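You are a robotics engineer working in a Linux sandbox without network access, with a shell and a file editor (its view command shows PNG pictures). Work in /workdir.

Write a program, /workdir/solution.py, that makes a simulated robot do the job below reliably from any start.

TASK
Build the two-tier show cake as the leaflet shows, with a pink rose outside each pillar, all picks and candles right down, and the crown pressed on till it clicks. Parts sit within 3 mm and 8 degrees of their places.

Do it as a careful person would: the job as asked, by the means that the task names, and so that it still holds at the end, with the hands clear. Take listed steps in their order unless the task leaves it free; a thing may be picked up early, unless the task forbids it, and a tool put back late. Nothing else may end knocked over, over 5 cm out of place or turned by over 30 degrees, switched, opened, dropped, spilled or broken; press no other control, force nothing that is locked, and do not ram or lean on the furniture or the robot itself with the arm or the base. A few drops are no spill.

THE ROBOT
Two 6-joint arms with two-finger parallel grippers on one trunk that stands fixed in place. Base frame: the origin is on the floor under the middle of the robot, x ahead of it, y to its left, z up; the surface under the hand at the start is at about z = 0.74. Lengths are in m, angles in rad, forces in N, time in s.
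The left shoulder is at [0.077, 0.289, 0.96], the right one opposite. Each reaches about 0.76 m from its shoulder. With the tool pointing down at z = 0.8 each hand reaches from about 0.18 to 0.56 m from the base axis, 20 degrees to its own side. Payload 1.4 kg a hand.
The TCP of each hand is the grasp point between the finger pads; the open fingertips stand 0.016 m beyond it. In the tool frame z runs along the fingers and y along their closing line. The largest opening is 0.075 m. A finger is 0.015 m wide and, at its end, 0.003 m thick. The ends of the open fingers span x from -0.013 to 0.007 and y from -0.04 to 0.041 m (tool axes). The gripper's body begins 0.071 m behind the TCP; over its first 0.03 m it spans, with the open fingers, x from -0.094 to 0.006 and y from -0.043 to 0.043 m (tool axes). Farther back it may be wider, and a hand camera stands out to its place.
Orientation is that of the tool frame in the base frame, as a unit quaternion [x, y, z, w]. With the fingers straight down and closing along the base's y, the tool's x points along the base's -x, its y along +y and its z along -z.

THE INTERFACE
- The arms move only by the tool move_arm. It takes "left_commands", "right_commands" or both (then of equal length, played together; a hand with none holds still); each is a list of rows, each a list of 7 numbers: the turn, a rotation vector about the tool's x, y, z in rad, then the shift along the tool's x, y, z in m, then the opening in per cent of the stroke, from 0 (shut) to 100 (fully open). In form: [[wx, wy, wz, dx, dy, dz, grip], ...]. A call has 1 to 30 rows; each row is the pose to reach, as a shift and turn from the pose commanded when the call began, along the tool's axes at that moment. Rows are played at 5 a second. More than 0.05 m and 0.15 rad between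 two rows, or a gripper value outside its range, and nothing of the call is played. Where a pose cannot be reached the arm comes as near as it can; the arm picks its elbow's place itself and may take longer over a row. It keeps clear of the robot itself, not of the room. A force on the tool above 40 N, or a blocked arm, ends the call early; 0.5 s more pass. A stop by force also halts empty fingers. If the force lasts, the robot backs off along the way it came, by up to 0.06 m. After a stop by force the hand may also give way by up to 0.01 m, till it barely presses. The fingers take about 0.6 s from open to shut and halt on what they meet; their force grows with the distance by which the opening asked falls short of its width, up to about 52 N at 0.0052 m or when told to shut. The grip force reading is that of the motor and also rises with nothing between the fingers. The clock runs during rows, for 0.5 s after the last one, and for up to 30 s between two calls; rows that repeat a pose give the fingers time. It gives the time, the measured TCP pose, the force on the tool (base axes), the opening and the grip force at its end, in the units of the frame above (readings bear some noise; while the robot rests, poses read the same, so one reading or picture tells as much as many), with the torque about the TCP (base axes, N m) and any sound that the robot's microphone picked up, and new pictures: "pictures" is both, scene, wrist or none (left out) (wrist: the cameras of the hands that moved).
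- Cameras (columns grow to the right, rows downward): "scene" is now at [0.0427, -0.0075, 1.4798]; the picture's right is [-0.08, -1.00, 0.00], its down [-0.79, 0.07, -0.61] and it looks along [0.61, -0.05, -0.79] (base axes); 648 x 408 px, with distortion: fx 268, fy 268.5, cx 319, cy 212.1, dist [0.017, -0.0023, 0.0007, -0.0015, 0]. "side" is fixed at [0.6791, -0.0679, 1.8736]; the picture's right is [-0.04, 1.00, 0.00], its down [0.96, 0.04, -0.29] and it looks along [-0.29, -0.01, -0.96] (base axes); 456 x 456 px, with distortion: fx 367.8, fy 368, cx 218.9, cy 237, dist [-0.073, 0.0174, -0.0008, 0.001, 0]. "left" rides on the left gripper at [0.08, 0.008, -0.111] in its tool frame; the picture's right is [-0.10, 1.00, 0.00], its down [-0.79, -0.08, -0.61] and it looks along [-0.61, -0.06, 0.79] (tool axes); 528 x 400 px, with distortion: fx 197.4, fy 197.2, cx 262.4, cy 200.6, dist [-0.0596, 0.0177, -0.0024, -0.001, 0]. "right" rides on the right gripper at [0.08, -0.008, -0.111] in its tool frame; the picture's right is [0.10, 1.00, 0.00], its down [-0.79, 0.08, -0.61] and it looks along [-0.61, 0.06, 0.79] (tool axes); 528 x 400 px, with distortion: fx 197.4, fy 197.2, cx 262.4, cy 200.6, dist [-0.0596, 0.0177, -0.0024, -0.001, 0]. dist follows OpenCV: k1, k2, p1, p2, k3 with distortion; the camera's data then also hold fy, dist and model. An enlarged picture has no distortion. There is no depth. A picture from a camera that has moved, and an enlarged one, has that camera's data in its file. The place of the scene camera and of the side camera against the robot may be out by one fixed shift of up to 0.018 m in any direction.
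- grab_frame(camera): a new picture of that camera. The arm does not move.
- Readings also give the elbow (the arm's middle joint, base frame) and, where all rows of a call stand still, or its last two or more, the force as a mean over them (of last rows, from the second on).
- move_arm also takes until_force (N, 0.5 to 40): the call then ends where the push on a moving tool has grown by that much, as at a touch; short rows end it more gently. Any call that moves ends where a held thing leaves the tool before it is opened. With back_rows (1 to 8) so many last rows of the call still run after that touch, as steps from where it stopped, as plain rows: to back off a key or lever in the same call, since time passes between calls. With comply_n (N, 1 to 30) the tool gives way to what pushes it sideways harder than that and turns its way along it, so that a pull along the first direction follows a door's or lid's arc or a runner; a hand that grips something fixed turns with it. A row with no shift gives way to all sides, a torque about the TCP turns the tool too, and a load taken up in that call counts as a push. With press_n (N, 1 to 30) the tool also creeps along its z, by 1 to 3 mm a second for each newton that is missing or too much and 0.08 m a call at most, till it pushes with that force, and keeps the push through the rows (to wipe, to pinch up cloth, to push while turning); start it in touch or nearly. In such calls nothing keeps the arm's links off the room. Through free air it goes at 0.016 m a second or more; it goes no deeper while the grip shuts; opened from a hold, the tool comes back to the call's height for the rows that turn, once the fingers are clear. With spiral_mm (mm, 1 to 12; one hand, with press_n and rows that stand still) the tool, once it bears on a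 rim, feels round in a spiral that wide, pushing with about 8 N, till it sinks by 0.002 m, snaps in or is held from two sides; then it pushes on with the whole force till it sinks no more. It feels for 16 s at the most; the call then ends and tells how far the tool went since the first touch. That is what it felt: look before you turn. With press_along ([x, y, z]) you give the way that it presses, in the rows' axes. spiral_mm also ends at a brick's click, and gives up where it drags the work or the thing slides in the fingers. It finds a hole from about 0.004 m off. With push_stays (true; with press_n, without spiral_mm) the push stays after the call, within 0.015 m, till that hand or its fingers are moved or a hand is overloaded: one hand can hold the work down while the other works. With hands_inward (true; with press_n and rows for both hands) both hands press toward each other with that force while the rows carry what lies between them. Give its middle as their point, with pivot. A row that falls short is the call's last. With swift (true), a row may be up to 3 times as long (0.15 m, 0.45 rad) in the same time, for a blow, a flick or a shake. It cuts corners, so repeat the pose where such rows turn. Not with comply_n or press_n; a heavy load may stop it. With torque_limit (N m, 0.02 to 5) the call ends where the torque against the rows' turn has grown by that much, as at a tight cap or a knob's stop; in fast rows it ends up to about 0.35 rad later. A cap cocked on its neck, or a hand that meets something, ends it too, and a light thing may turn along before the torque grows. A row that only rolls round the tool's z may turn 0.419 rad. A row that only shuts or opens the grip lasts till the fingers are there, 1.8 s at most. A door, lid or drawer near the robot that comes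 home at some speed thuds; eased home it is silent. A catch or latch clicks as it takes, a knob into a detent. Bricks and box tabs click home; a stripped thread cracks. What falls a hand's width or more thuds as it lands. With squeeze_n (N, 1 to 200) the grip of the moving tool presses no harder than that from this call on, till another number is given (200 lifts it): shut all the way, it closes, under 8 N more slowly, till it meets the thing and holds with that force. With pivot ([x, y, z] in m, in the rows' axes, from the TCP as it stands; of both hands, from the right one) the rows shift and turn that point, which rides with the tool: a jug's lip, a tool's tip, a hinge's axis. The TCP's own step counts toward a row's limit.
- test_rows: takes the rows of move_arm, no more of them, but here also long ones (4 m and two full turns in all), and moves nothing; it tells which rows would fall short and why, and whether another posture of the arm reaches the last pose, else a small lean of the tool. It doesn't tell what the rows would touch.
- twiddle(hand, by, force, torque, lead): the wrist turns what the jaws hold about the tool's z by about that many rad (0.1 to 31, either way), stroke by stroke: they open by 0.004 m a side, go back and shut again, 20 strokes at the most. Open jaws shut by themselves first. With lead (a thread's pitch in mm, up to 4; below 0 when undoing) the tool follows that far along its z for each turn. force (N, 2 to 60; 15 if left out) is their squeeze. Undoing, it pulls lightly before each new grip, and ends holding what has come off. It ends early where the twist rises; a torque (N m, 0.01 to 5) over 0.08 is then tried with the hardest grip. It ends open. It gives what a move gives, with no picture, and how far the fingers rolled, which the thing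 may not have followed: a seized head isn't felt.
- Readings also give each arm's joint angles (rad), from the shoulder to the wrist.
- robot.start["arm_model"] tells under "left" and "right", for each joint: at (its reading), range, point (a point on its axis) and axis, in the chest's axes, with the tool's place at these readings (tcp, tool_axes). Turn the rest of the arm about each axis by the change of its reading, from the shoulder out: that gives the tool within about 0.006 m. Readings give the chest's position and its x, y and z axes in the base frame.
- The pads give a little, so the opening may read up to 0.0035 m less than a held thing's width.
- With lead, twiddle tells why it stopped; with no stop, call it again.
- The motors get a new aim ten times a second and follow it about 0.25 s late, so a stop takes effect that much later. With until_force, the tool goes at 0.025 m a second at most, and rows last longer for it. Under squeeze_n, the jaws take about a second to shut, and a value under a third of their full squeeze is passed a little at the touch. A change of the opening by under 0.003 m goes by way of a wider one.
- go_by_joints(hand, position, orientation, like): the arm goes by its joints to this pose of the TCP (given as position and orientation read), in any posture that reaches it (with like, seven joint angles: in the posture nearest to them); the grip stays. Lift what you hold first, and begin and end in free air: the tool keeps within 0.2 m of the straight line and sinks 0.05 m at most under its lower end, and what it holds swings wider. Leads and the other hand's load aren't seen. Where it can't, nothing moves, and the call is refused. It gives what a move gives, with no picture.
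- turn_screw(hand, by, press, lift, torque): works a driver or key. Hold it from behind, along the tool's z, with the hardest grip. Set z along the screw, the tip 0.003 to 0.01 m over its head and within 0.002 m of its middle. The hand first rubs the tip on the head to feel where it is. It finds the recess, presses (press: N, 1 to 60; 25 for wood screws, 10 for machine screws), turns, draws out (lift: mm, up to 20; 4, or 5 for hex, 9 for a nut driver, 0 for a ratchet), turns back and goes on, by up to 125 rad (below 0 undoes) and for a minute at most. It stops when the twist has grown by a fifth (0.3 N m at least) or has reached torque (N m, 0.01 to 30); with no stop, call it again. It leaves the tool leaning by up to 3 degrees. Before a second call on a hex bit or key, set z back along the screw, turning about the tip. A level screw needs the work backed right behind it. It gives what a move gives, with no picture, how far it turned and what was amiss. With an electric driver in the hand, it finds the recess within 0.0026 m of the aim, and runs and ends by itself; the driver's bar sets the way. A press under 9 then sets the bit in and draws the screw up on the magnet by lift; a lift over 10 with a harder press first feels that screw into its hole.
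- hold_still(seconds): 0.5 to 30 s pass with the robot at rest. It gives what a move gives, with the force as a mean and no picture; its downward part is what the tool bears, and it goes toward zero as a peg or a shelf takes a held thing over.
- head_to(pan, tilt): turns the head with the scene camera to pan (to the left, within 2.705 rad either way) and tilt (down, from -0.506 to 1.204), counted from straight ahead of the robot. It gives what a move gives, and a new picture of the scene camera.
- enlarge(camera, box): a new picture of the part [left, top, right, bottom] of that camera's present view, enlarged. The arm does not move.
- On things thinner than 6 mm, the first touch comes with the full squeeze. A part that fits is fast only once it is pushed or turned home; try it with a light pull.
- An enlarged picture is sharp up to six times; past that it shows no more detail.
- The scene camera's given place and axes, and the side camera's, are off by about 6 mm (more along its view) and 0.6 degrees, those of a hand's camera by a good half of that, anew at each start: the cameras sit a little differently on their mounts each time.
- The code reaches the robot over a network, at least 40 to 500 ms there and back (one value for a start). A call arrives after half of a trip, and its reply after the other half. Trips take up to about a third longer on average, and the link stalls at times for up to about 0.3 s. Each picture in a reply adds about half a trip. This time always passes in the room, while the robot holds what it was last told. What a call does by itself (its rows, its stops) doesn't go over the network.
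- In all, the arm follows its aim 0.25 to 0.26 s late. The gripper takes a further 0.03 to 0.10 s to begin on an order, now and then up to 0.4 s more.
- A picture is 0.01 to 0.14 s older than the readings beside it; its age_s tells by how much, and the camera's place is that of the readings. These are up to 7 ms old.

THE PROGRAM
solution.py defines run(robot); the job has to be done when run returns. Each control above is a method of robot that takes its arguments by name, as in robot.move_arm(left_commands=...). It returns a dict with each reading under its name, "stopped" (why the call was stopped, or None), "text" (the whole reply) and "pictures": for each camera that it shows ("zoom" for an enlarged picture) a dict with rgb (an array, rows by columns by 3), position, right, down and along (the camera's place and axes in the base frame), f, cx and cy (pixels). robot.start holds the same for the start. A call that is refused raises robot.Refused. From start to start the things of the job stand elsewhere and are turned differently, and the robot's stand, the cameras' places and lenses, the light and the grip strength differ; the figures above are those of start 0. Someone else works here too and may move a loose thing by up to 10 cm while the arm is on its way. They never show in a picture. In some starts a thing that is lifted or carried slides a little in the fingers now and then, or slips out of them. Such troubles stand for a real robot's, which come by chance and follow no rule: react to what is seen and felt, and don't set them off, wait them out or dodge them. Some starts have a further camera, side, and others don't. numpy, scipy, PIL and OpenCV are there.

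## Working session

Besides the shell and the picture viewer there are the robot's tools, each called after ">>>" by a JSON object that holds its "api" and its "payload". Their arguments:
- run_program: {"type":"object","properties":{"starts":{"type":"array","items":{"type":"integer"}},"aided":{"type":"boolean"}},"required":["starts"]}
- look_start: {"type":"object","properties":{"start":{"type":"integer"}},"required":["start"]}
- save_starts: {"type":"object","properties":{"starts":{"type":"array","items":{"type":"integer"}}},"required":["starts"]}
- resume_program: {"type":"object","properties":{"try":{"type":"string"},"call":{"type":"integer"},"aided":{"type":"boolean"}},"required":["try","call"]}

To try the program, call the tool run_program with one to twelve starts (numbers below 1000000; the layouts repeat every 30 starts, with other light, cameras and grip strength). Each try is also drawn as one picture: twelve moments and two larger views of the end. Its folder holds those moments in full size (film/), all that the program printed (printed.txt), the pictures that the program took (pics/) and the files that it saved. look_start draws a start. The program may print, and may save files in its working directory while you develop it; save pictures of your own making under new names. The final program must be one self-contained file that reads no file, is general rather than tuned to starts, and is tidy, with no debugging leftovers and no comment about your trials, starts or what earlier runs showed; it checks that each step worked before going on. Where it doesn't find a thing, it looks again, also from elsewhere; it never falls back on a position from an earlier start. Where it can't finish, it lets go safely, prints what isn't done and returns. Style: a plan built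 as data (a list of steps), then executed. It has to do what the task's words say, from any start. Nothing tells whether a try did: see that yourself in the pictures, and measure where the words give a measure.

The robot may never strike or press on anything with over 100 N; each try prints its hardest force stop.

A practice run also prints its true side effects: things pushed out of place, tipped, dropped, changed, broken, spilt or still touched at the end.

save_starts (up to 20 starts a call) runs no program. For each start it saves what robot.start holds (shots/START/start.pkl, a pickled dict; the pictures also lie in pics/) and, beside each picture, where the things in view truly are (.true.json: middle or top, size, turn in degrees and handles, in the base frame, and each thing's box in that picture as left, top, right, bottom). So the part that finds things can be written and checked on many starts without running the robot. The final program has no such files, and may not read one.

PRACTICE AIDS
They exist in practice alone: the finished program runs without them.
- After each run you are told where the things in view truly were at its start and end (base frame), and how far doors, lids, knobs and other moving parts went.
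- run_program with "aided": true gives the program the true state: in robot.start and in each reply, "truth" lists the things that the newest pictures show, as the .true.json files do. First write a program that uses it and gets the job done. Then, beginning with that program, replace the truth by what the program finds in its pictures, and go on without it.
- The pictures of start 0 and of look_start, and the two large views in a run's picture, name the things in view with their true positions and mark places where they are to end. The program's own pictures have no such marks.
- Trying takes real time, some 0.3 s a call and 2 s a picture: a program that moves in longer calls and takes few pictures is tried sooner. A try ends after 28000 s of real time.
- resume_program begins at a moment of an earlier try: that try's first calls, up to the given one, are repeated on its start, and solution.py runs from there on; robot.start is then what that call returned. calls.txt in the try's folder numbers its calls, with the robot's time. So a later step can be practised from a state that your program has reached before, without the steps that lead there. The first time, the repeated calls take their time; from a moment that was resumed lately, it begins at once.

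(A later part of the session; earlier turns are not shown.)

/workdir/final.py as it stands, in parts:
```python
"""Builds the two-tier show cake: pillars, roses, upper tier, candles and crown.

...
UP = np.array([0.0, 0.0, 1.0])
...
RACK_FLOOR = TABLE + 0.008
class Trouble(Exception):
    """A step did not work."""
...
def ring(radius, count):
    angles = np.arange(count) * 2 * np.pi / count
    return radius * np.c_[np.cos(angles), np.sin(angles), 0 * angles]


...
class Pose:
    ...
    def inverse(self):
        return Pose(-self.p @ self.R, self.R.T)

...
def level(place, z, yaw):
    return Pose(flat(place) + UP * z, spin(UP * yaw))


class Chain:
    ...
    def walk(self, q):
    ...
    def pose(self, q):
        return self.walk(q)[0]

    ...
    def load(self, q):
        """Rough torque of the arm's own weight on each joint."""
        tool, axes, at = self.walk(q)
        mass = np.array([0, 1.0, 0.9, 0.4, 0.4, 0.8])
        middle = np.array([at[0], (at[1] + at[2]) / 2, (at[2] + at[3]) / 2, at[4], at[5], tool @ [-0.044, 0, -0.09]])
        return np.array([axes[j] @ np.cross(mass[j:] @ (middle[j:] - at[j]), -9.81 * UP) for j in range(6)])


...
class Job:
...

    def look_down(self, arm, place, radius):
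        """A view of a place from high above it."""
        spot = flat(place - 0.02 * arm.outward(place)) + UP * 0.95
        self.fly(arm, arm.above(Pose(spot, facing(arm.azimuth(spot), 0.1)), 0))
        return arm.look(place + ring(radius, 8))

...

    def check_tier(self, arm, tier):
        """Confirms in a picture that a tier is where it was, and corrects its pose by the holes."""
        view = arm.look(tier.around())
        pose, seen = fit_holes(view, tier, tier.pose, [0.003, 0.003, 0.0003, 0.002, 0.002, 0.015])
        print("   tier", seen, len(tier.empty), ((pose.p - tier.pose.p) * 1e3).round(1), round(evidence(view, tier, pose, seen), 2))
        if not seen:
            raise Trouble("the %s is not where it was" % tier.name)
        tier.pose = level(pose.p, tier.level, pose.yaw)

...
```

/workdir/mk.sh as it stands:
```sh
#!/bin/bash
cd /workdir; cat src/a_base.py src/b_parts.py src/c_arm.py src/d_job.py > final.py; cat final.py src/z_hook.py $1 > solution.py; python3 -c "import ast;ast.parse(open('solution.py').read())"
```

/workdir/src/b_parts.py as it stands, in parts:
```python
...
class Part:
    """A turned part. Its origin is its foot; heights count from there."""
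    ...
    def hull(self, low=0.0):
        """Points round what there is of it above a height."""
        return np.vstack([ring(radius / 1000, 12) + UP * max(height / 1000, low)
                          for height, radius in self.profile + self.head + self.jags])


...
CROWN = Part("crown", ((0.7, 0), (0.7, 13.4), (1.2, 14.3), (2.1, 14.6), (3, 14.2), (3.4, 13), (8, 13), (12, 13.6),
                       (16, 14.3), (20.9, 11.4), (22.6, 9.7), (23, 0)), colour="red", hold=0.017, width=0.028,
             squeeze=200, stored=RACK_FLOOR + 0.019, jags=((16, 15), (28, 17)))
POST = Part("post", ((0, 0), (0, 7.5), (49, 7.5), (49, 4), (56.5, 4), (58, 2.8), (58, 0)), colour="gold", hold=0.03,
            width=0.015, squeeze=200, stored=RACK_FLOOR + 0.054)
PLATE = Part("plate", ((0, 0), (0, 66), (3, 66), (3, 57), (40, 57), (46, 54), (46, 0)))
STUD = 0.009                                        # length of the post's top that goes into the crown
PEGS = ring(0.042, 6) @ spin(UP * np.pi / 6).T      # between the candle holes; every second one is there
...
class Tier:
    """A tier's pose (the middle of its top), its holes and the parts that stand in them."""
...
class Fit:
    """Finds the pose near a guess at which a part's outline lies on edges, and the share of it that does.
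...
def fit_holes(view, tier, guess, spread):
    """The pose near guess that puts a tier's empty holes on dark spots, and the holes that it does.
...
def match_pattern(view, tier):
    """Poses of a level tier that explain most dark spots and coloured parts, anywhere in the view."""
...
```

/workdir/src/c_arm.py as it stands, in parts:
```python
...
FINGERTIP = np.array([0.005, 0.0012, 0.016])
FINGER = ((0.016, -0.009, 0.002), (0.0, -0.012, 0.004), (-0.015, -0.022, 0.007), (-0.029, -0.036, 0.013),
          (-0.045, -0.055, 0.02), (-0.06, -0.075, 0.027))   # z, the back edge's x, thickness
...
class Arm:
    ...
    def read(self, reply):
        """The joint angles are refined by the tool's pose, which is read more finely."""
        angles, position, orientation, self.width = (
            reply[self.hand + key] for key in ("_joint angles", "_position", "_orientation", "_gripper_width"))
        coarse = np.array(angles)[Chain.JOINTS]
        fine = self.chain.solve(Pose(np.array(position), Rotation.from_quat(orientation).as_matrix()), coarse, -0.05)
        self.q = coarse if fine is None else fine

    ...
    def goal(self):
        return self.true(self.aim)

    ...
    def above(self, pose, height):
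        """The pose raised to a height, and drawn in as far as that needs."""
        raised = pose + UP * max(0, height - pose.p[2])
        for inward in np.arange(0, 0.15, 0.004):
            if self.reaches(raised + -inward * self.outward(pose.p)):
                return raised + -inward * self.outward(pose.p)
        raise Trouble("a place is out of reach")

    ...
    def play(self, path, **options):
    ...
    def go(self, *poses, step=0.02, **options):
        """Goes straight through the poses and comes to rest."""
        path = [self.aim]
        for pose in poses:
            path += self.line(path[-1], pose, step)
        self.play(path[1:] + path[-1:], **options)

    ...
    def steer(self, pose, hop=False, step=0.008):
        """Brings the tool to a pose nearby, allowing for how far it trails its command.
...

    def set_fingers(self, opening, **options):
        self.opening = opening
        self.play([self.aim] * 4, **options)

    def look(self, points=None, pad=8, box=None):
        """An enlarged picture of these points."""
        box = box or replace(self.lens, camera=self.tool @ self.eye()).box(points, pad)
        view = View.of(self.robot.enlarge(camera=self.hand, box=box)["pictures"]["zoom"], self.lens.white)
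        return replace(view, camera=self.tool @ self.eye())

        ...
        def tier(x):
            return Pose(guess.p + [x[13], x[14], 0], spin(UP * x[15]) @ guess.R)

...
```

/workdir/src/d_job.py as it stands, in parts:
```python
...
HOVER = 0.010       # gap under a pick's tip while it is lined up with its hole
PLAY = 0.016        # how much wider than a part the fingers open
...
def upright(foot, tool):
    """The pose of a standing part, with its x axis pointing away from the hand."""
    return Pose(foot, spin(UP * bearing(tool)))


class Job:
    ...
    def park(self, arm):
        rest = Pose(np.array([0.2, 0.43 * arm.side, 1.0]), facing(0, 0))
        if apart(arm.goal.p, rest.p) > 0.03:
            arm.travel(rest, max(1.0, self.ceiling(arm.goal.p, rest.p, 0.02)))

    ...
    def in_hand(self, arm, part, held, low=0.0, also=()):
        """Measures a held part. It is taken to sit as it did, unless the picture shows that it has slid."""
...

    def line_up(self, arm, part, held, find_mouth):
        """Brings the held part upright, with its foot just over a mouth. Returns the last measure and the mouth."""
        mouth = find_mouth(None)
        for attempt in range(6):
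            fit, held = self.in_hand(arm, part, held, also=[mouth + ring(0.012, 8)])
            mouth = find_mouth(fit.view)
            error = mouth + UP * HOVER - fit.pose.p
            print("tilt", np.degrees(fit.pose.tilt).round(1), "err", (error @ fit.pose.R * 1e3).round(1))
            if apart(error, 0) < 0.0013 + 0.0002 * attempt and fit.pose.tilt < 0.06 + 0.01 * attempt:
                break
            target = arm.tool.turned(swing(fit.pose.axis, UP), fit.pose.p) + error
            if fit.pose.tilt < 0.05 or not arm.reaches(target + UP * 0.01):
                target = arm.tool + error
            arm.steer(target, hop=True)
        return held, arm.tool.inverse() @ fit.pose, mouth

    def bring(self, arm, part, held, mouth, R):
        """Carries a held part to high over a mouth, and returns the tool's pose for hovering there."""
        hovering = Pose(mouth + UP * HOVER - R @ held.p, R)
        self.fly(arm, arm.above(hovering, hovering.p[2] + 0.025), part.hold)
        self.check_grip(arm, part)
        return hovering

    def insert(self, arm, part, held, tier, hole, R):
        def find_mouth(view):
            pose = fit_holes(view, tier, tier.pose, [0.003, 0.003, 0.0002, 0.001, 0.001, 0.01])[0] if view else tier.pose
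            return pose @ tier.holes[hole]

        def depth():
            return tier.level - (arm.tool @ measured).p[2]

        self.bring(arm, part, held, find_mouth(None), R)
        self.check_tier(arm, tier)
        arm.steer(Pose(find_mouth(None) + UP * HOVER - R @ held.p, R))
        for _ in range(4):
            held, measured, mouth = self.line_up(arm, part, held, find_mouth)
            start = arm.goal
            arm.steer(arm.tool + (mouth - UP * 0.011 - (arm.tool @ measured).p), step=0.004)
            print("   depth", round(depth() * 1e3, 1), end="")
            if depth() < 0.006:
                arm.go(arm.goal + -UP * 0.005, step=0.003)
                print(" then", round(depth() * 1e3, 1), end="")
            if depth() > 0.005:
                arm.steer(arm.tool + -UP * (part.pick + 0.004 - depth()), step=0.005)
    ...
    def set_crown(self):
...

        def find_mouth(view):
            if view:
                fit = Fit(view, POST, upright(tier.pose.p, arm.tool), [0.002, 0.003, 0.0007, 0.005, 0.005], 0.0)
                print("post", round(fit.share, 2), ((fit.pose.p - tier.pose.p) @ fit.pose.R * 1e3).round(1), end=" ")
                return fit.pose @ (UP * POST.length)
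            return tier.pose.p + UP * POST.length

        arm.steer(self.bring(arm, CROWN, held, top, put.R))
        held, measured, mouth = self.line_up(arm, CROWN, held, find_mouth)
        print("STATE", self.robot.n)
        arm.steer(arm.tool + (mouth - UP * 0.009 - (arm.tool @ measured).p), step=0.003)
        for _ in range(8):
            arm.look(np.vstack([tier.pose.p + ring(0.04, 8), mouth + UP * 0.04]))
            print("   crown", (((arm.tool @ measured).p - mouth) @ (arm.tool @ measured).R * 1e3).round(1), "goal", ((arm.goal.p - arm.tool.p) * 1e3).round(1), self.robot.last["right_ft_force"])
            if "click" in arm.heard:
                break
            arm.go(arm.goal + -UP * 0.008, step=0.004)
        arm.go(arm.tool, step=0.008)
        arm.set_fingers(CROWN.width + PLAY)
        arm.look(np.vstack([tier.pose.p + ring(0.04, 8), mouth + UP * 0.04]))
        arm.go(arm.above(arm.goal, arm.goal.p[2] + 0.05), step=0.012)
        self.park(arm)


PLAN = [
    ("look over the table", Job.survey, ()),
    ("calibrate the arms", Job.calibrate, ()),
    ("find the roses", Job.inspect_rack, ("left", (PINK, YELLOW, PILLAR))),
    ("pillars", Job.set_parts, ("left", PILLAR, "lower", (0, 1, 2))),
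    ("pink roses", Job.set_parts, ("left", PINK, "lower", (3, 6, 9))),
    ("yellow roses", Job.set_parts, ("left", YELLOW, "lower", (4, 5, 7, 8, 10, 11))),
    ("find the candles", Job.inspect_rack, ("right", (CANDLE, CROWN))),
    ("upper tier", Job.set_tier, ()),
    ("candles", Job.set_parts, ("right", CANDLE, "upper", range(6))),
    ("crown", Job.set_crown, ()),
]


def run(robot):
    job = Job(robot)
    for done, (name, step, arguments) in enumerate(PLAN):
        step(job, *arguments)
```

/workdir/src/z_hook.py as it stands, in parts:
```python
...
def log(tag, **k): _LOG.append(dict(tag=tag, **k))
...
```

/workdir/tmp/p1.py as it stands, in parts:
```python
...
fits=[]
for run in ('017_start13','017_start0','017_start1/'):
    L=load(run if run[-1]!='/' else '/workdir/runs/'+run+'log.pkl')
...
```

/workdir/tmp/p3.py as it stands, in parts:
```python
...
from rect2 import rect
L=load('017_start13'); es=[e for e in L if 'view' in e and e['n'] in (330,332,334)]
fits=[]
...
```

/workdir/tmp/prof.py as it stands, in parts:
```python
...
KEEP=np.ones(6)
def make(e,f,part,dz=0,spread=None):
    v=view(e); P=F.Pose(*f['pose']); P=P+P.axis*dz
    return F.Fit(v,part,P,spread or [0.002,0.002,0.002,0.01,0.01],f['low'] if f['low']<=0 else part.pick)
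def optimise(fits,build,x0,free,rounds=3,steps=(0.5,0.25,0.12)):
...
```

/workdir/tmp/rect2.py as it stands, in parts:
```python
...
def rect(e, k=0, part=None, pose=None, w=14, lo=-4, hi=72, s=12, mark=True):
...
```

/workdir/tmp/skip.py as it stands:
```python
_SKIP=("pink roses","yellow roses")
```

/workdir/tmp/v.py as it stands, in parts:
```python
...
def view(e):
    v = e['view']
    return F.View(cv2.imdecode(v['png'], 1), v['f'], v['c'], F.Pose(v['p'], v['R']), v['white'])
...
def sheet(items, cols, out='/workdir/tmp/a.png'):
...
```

View /workdir/tmp/a.png

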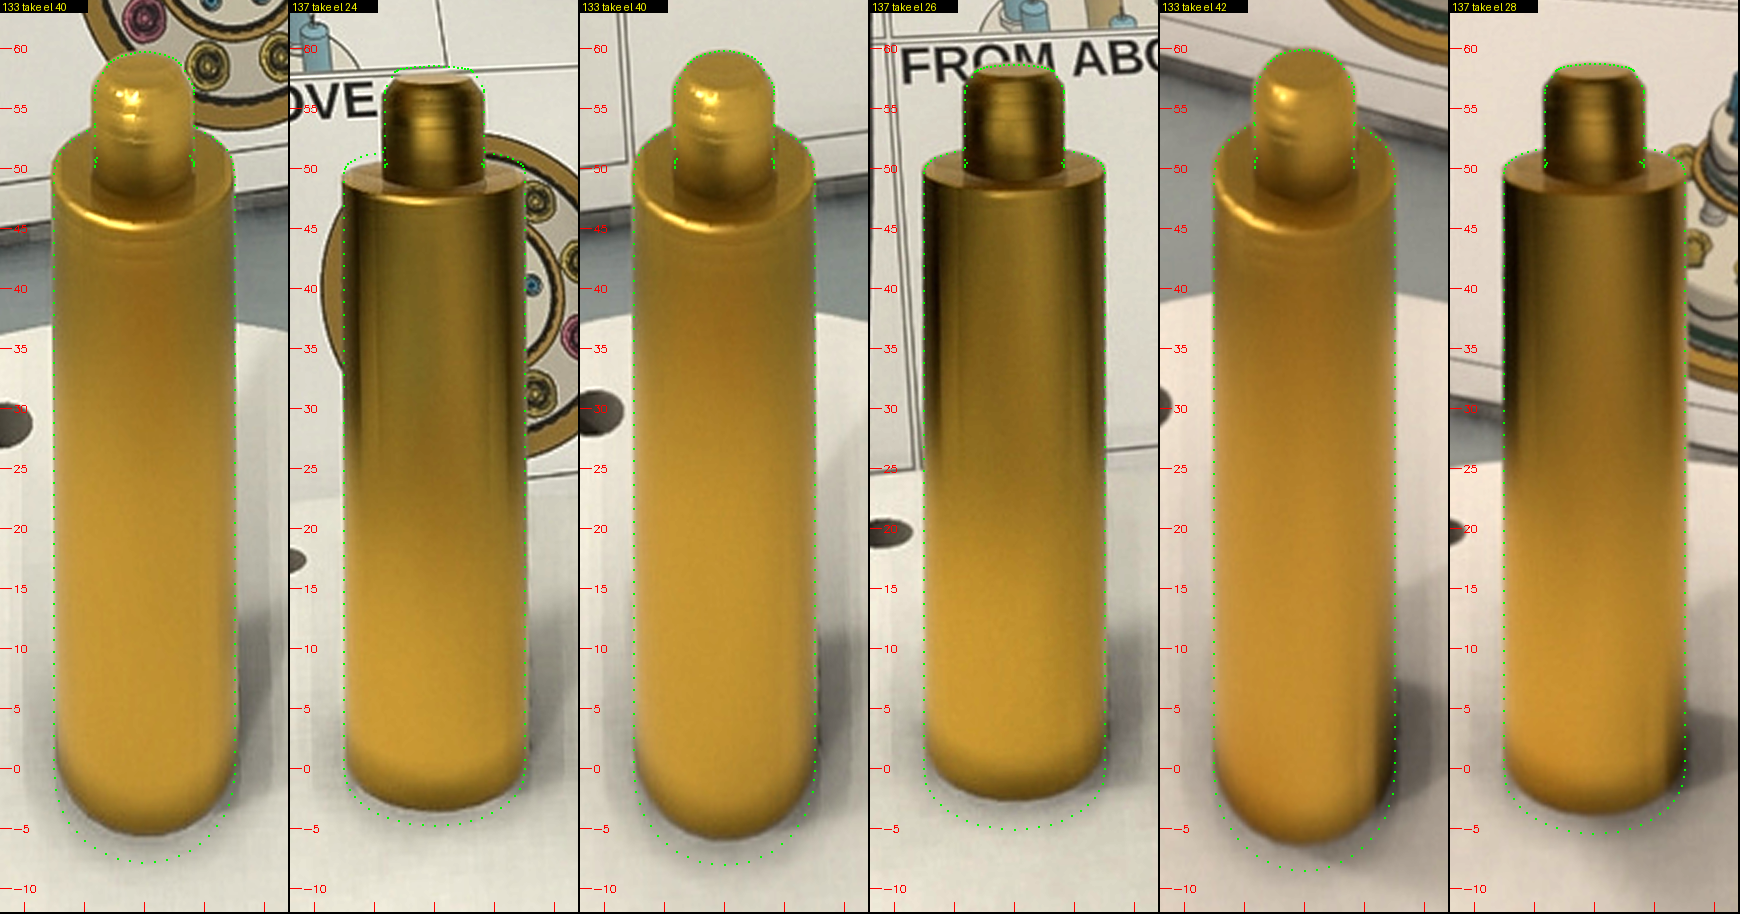

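```bash
cd /workdir/tmp; cat > p4.py <<'E'
from prof import *
from rect2 import rect
up=F.Tier("upper tier", F.ring(0.04, 6), [0.0034] * 6, np.pi / 3, 0.058, F.POST.stored)
def build(x): return replace(F.POST,profile=((x['b'],0),(x['b'],x['r']),(x['h']-x['c'],x['r']),(x['h'],x['r']-x['c']),(x['h'],x['sr']),(x['sh'],x['sr']),(x['th'],x['tr']),(x['th'],0)))
x=dict(b=0,r=7.8,h=50.4,c=0.2,sr=4.3,sh=57,th=58.5,tr=3.3)
es=[];fits=[]
for run in ('017_start13','017_start0','/workdir/runs/017_start1/log.pkl'):
    L=load(run); n0=[e['n'] for e in L if e['tag']=='state' and e['step']==8][0]
    for e in [e for e in L if 'view' in e and e['n']>n0 and e['tag']=='check_tier'][:3]+[e for e in L if e['tag']=='look_down'][-1:]:
        v=view(e); up.level=0.802 if e['tag']=='look_down' else 0.898
        P=F.match_pattern(v,up)
        if not P: continue
        P,seen=F.fit_holes(v,up,P[0],[.01,.01,.01,.03,.03,.1])
        if len(seen)<5: continue
        f=F.Fit(v,build(x),P,[.0001,.0001,.0001,.001,.001],0)
        print(run,e['n'],e['tag'],seen,P.p,np.degrees(P.tilt).round(1),round(f.share,2),((f.pose.p-P.p)*1e3).round(1), np.degrees(f.pose.tilt).round(1))
        e['fits']=[0]; es.append(e); fits.append(f)
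KEEP[:]=0
x=optimise(fits,build,x,list(x),steps=(.5,.3,.15))
sheet([rect(e,part=build(x),pose=f.guess,w=12,lo=-12,hi=64,s=9) for e,f in zip(es,fits)],9)
E
python3 p4.py | cut -c1-250
```

```text
017_start13 196 check_tier [0, 1, 2, 4, 5] [0.5183 0.0022 0.8992] 0.3 0.6 [-0.  -0.1 -0. ] 0.3
017_start13 131 look_down [0, 1, 2, 3, 4] [ 0.5229 -0.3646  0.7989] 1.2 0.79 [ 0. -0.  0.] 1.2
017_start0 173 check_tier [0, 1, 2, 3, 4, 5] [ 0.4844 -0.0065  0.8979] 0.1 0.66 [ 0. -0. -0.] 0.1
017_start0 200 check_tier [1, 2, 3, 4, 5] [ 0.4881 -0.01    0.8993] 0.1 0.64 [ 0.  -0.1 -0. ] 0.1
017_start0 131 look_down [0, 1, 2, 3, 4, 5] [ 0.5069 -0.3586  0.7997] 0.6 0.78 [-0. -0. -0.] 0.6
/workdir/runs/017_start1/log.pkl 216 check_tier [1, 2, 3, 4, 5] [0.4859 0.0144 0.8987] 0.2 0.59 [ 0.  -0.1 -0. ] 0.2
/workdir/runs/017_start1/log.pkl 131 look_down [0, 1, 2, 3, 4, 5] [ 0.5106 -0.2562  0.7996] 0.3 0.73 [-0.  0. -0.] 0.3
start 0.5170370853103875
0.5 0.5436 {'b': 0.5, 'r': 7.8, 'h': 50.4, 'c': 0.7, 'sr': 4.3, 'sh': 56.5, 'th': 58.0, 'tr': 2.8}
0.5 0.5447 {'b': 0.5, 'r': 7.8, 'h': 50.4, 'c': 0.7, 'sr': 4.3, 'sh': 56.5, 'th': 57.5, 'tr': 2.3}
0.5 0.5447 {'b': 0.5, 'r': 7.8, 'h': 50.4, 'c': 0.7, 'sr': 4.3, 'sh': 56.5, 'th': 57.5, 'tr': 2.3}
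0.3 0.5558 {'b': 0.2, 'r': 7.8, 'h': 50.4, 'c': 0.4, 'sr': 4.3, 'sh': 56.5, 'th': 57.5, 'tr': 2.3}
0.3 0.5558 {'b': 0.2, 'r': 7.8, 'h': 50.4, 'c': 0.4, 'sr': 4.3, 'sh': 56.5, 'th': 57.5, 'tr': 2.3}
0.15 0.558 {'b': 0.05, 'r': 7.65, 'h': 50.4, 'c': 0.4, 'sr': 4.3, 'sh': 56.5, 'th': 57.5, 'tr': 2.3}
0.15 0.558 {'b': 0.05, 'r': 7.65, 'h': 50.4, 'c': 0.4, 'sr': 4.3, 'sh': 56.5, 'th': 57.5, 'tr': 2.3}
```

View /workdir/tmp/a.png

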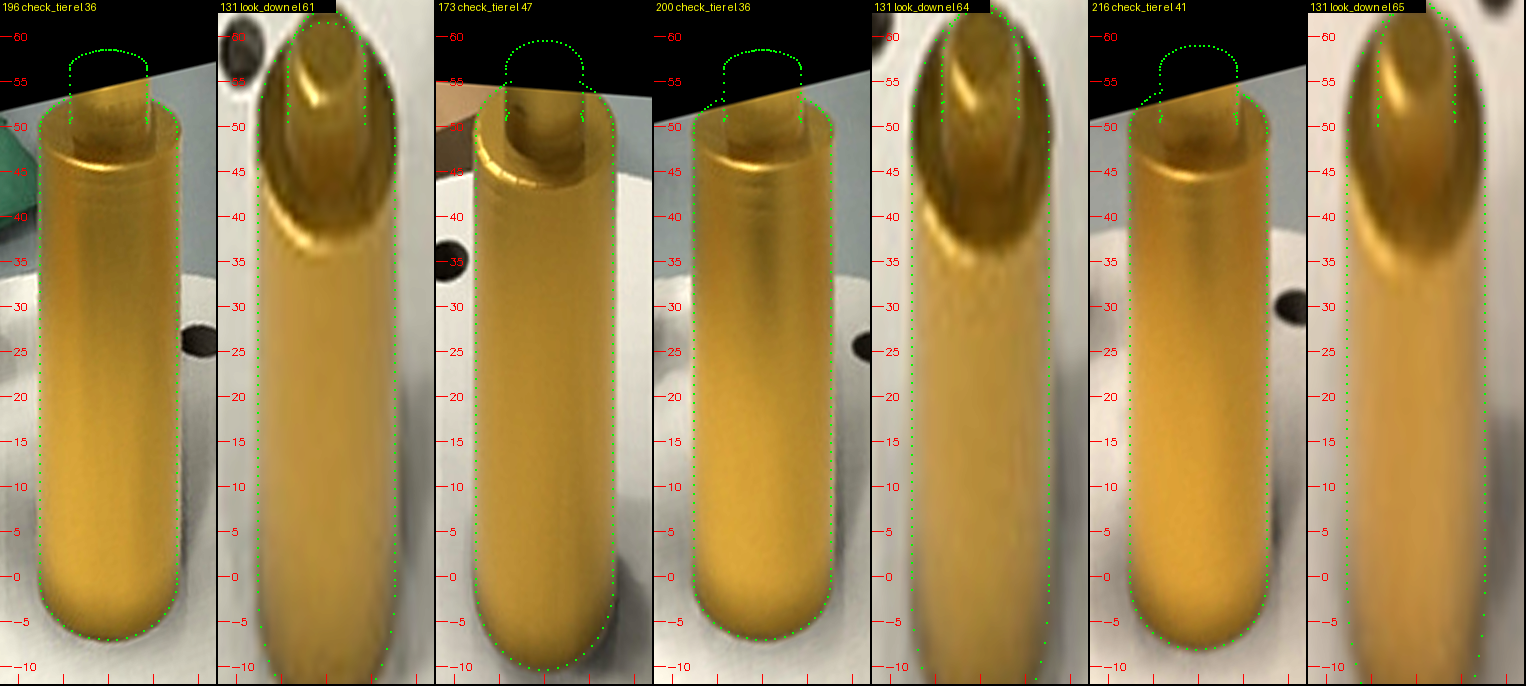

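```bash
cd /workdir/tmp; cat > p5.py <<'E'
from prof import *
from rect2 import rect
es=[]
for run in ('017_start13','017_start0','/workdir/runs/017_start1/log.pkl'):
    L=load(run); es+=[e for e in L if 'view' in e and e.get('fits') and e['fits'][0]['part']=='post'][:3:2]
def build(x): return replace(F.POST,profile=((0,0),(0,x['r0']),(x['h']-x['c'],x['r']),(x['h'],x['r']-x['c']),(x['h'],x['sr']),(x['sh'],x['sr']),(x['th'],x['tr']),(x['th'],0)))
x=dict(r0=7.75,r=7.75,h=50,c=0.3,sr=4.3,sh=56.8,th=58,tr=3.1)
fits=[make(e,e['fits'][0],build(x),0,[.004,.001,.002,.003,.003]) for e in es]
print([(round(f.share,2),f.pose.p[2].round(4)) for f in fits])
for f in fits: f.guess=F.level(f.pose.p,f.pose.p[2],f.pose.yaw)
KEEP[3:5]=0
x=optimise(fits,build,x,[k for k in x if k!='th'],steps=(.3,.15,.08))
print([f.guess.p[2].round(4) for f in fits])
sheet([rect(e,part=build(x),pose=f.guess,w=12,lo=-12,hi=64,s=9) for e,f in zip(es,fits)],6)
E
python3 p5.py | cut -c1-250 | tail -4; cp a.png b.png
cat > p6.py <<'E'
from prof import *
from rect2 import rect
items=[]
L=load('017_start13')
es=[e for e in L if 'view' in e and e.get('fits') and e['fits'][0]['part']=='pillar']
items+=[rect(e,w=15,lo=-4,hi=84,s=9) for e in [[e for e in es if e['tag']==t][k] for t,k in (('take',2),('line_up',0),('line_up',3))]]
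L=load('015_start0')
es=[e for e in L if 'view' in e and e.get('fits') and 'rose' in e['fits'][0]['part']]
print(set(e['tag'] for e in es))
items+=[rect(e,w=20,lo=-4,hi=84,s=9) for e in (es[2],es[3],es[-2])]
sheet(items,6)
E
python3 p6.py
```

```text
0.08 0.651 {'r0': 7.68, 'r': 7.83, 'h': 49.92, 'c': 0.3, 'sr': 4.3, 'sh': 56.5, 'th': 58, 'tr': 3.4}
0.08 0.6513 {'r0': 7.68, 'r': 7.83, 'h': 49.92, 'c': 0.3, 'sr': 4.3, 'sh': 56.58, 'th': 58, 'tr': 3.4}
0.08 0.6516 {'r0': 7.68, 'r': 7.83, 'h': 49.92, 'c': 0.3, 'sr': 4.3, 'sh': 56.58, 'th': 58, 'tr': 3.32}
[np.float64(0.8011), np.float64(0.8014), np.float64(0.8026), np.float64(0.8025), np.float64(0.8017), np.float64(0.8016)]
{'take', 'scene', 'inspect_rack', 'line_up', 'insert'}
```

View /workdir/tmp/b.png

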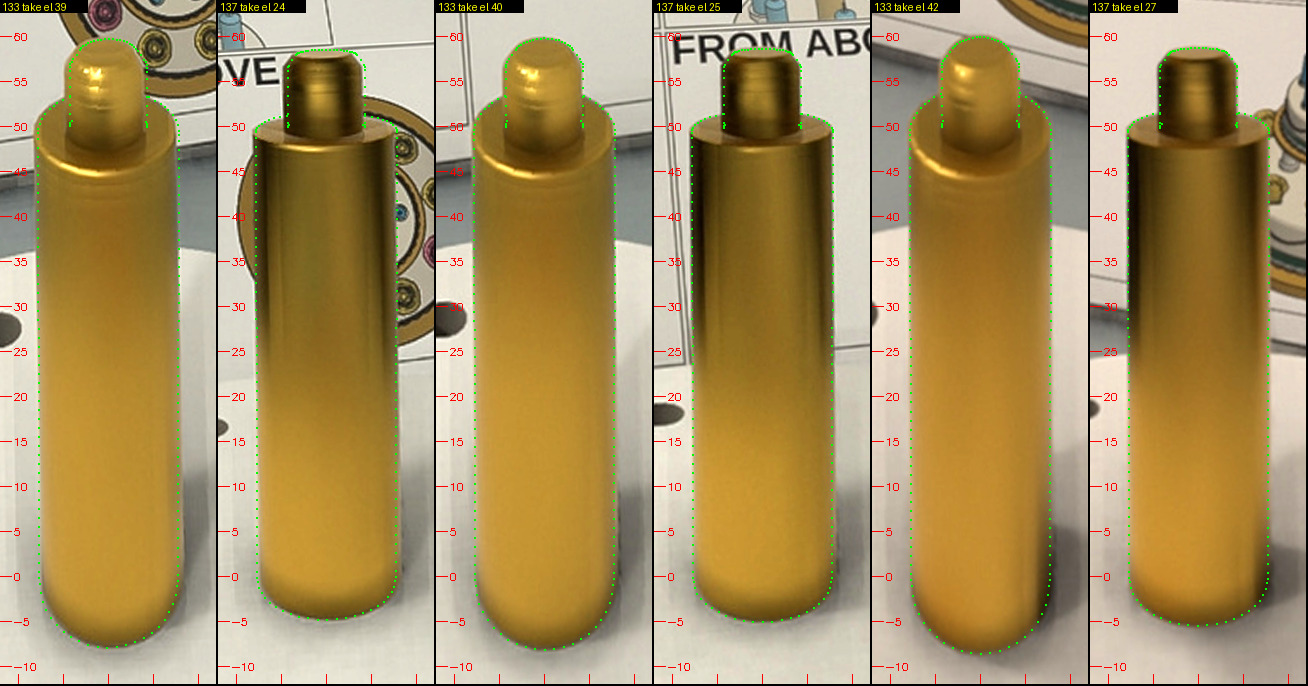

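View /workdir/tmp/a.png

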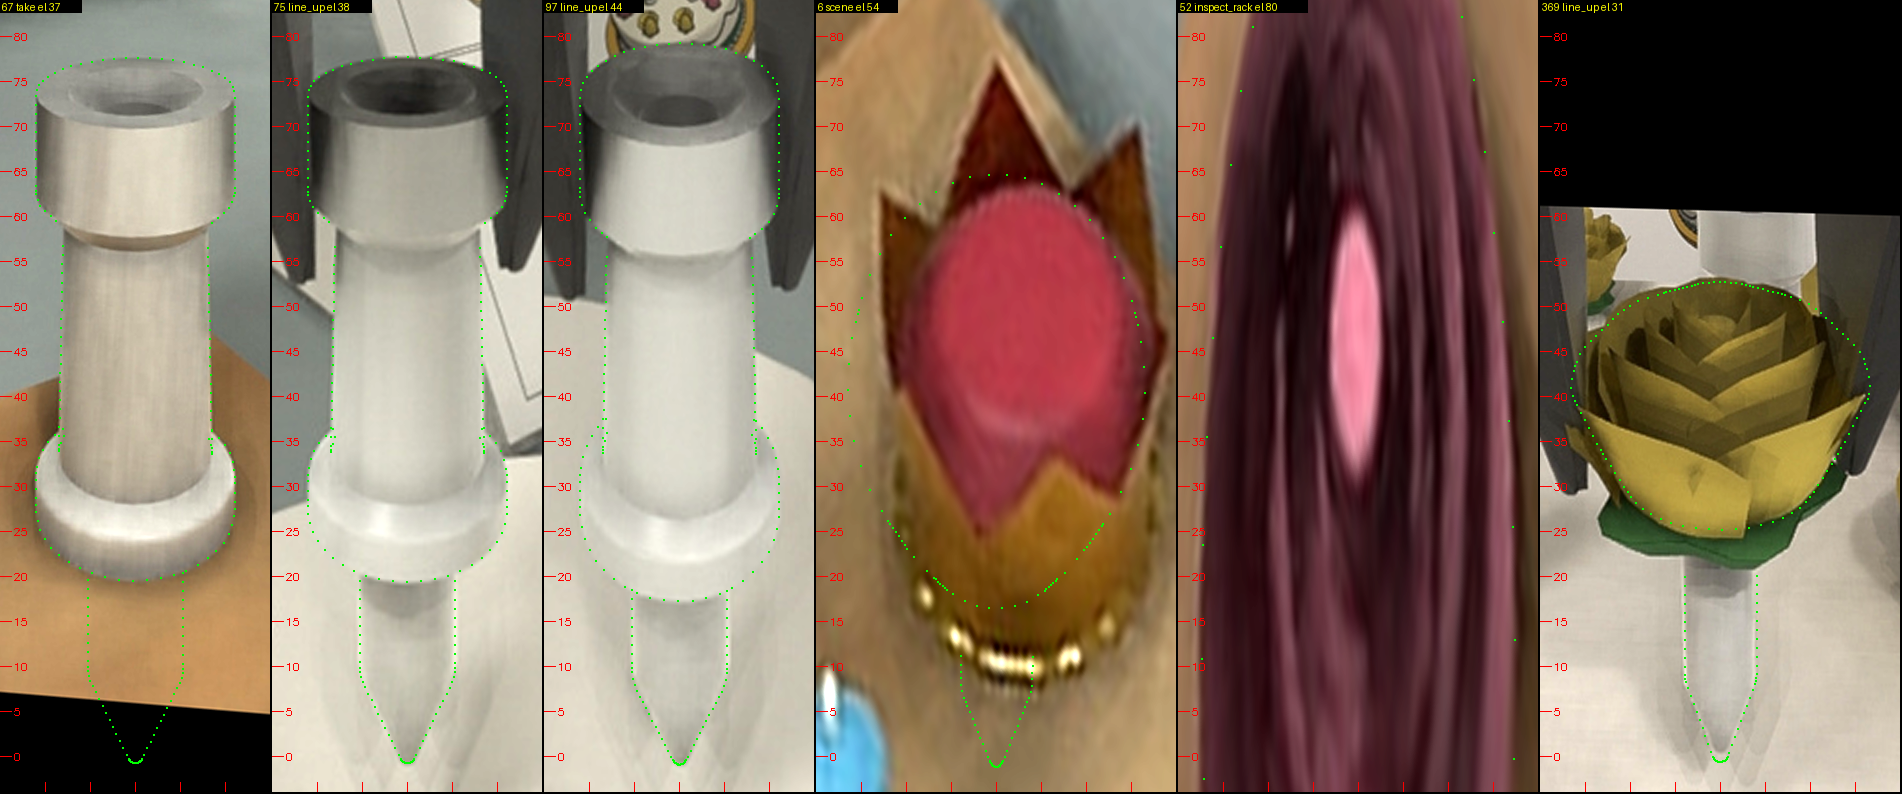

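```bash
cd /workdir; python3 - <<'E'
p='src/b_parts.py'; s=open(p).read()
a=s.index('POST = Part'); b=s.index('PLATE = Part')
s=s[:a]+'''POST = Part("post", ((0, 0), (0, 7.7), (49.7, 7.85), (50, 7.5), (50, 4.3), (56.6, 4.3), (58, 3.3), (58, 0)),
            colour="gold", hold=0.03, width=0.016, squeeze=200, stored=RACK_FLOOR + 0.054)
'''+s[b:]
s=s.replace("STUD = 0.009 ","STUD = 0.008 ")
open(p,'w').write(s)
p='src/c_arm.py'; s=open(p).read()
s=s.replace('''FINGER = ((''','''STIFFNESS = np.array([80, 80, 80, 10, 10, 10])      # of the joints' motors, N m per rad
FINGER = ((''')
s=s.replace('''    def set_fingers(self''','''    def press(self, force, point):
        """Pushes straight down with a point of the tool, by commanding each joint as far ahead as that takes."""
        tool, axes, at = self.chain.walk(self.q)
        end = self.q + np.cross(axes, tool @ point - at) @ (-force * UP) / STIFFNESS
        count = int(np.linalg.norm(self.chain.pose(end).p - self.chain.pose(self.aim).p) / 0.012) + 1
        self.play([self.aim + (end - self.aim) * share for share in np.arange(1, count + 1) / count] + [end])

    def set_fingers(self''')
open(p,'w').write(s)
p='src/d_job.py'; s=open(p).read()
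s=s.replace("def line_up(self, arm, part, held, find_mouth):","def line_up(self, arm, part, held, find_mouth, around):")
s=s.replace("also=[mouth + ring(0.012, 8)])","also=[mouth + around])")
s=s.replace("self.line_up(arm, part, held, find_mouth)","self.line_up(arm, part, held, find_mouth, ring(0.012, 8))")
a=s.index("        arm.steer(self.bring(arm, CROWN"); b=s.index("PLAN = [")
s=s[:a]+'''        self.bring(arm, CROWN, held, top, put.R)
        view = arm.look(tier.pose.p + POST.hull(), pad=25)
        fit = Fit(view, POST, upright(tier.pose.p, arm.tool), [0.004, 0.004, 0.001, 0.005, 0.005], 0.0)
        print("   post", round(fit.share, 2), ((fit.pose.p - tier.pose.p) @ fit.pose.R * 1e3).round(1))
        tier.pose = Pose(fit.pose.p, tier.pose.R)
        arm.steer(Pose(find_mouth(None) + UP * HOVER - put.R @ held.p, put.R))

        def report(label):
            fit, _ = self.in_hand(arm, CROWN, held, also=[tier.pose.p + POST.hull()])
            seen = find_mouth(fit.view)
            print("\\n   ", label, "kin", (((arm.tool @ measured).p - mouth) @ (arm.tool @ measured).R * 1e3).round(1), "seen", ((fit.pose.p - seen) @ fit.pose.R * 1e3).round(1), "tilt", np.degrees(fit.pose.tilt).round(1), self.robot.last["right_ft_force"], self.robot.n)
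            return (mouth - (arm.tool @ measured).p)[2]

        for shift in (0, -0.0015, 0.0015, -0.003, 0.003):
            off = shift * (arm.tool @ held).R[:, 0]
            held, measured, mouth = self.line_up(arm, CROWN, held, lambda view: find_mouth(view) + off, POST.hull() - UP * POST.length)
            mouth = mouth - off
            start = arm.goal
            arm.steer(arm.tool + (mouth + off - UP * 0.007 - (arm.tool @ measured).p), step=0.003)
            depth = report("down")
            if depth < 0.0025:
                arm.press(2.5, held.p)
                depth = report("touch")
            if depth > 0.0025:
                break
            arm.go(arm.above(start, start.p[2] + 0.018), start, step=0.008)
        else:
            raise Trouble("no entry")
        for force in (3, 6, 9, 12, 16, 20, 25, 30):
            if "click" in arm.heard:
                break
            arm.press(force, held.p)
            report(force)
        arm.press(0, held.p)
        arm.set_fingers(CROWN.width + PLAY)
        held = arm.tool.inverse() @ upright(mouth - UP * STUD, arm.tool)
        report("free")
        arm.go(arm.above(arm.goal, arm.goal.p[2] + 0.05), step=0.012)
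        self.park(arm)


'''+s[b:]
s=s.replace("[0.002, 0.003, 0.0007, 0.005, 0.005], 0.0)\n                print(\"post\"","[0.001, 0.002, 0.0005, 0.005, 0.005], 0.0)\n                print(\"post\"")
open(p,'w').write(s)
E
./mk.sh tmp/skip.py
```

```text
(no output)
```

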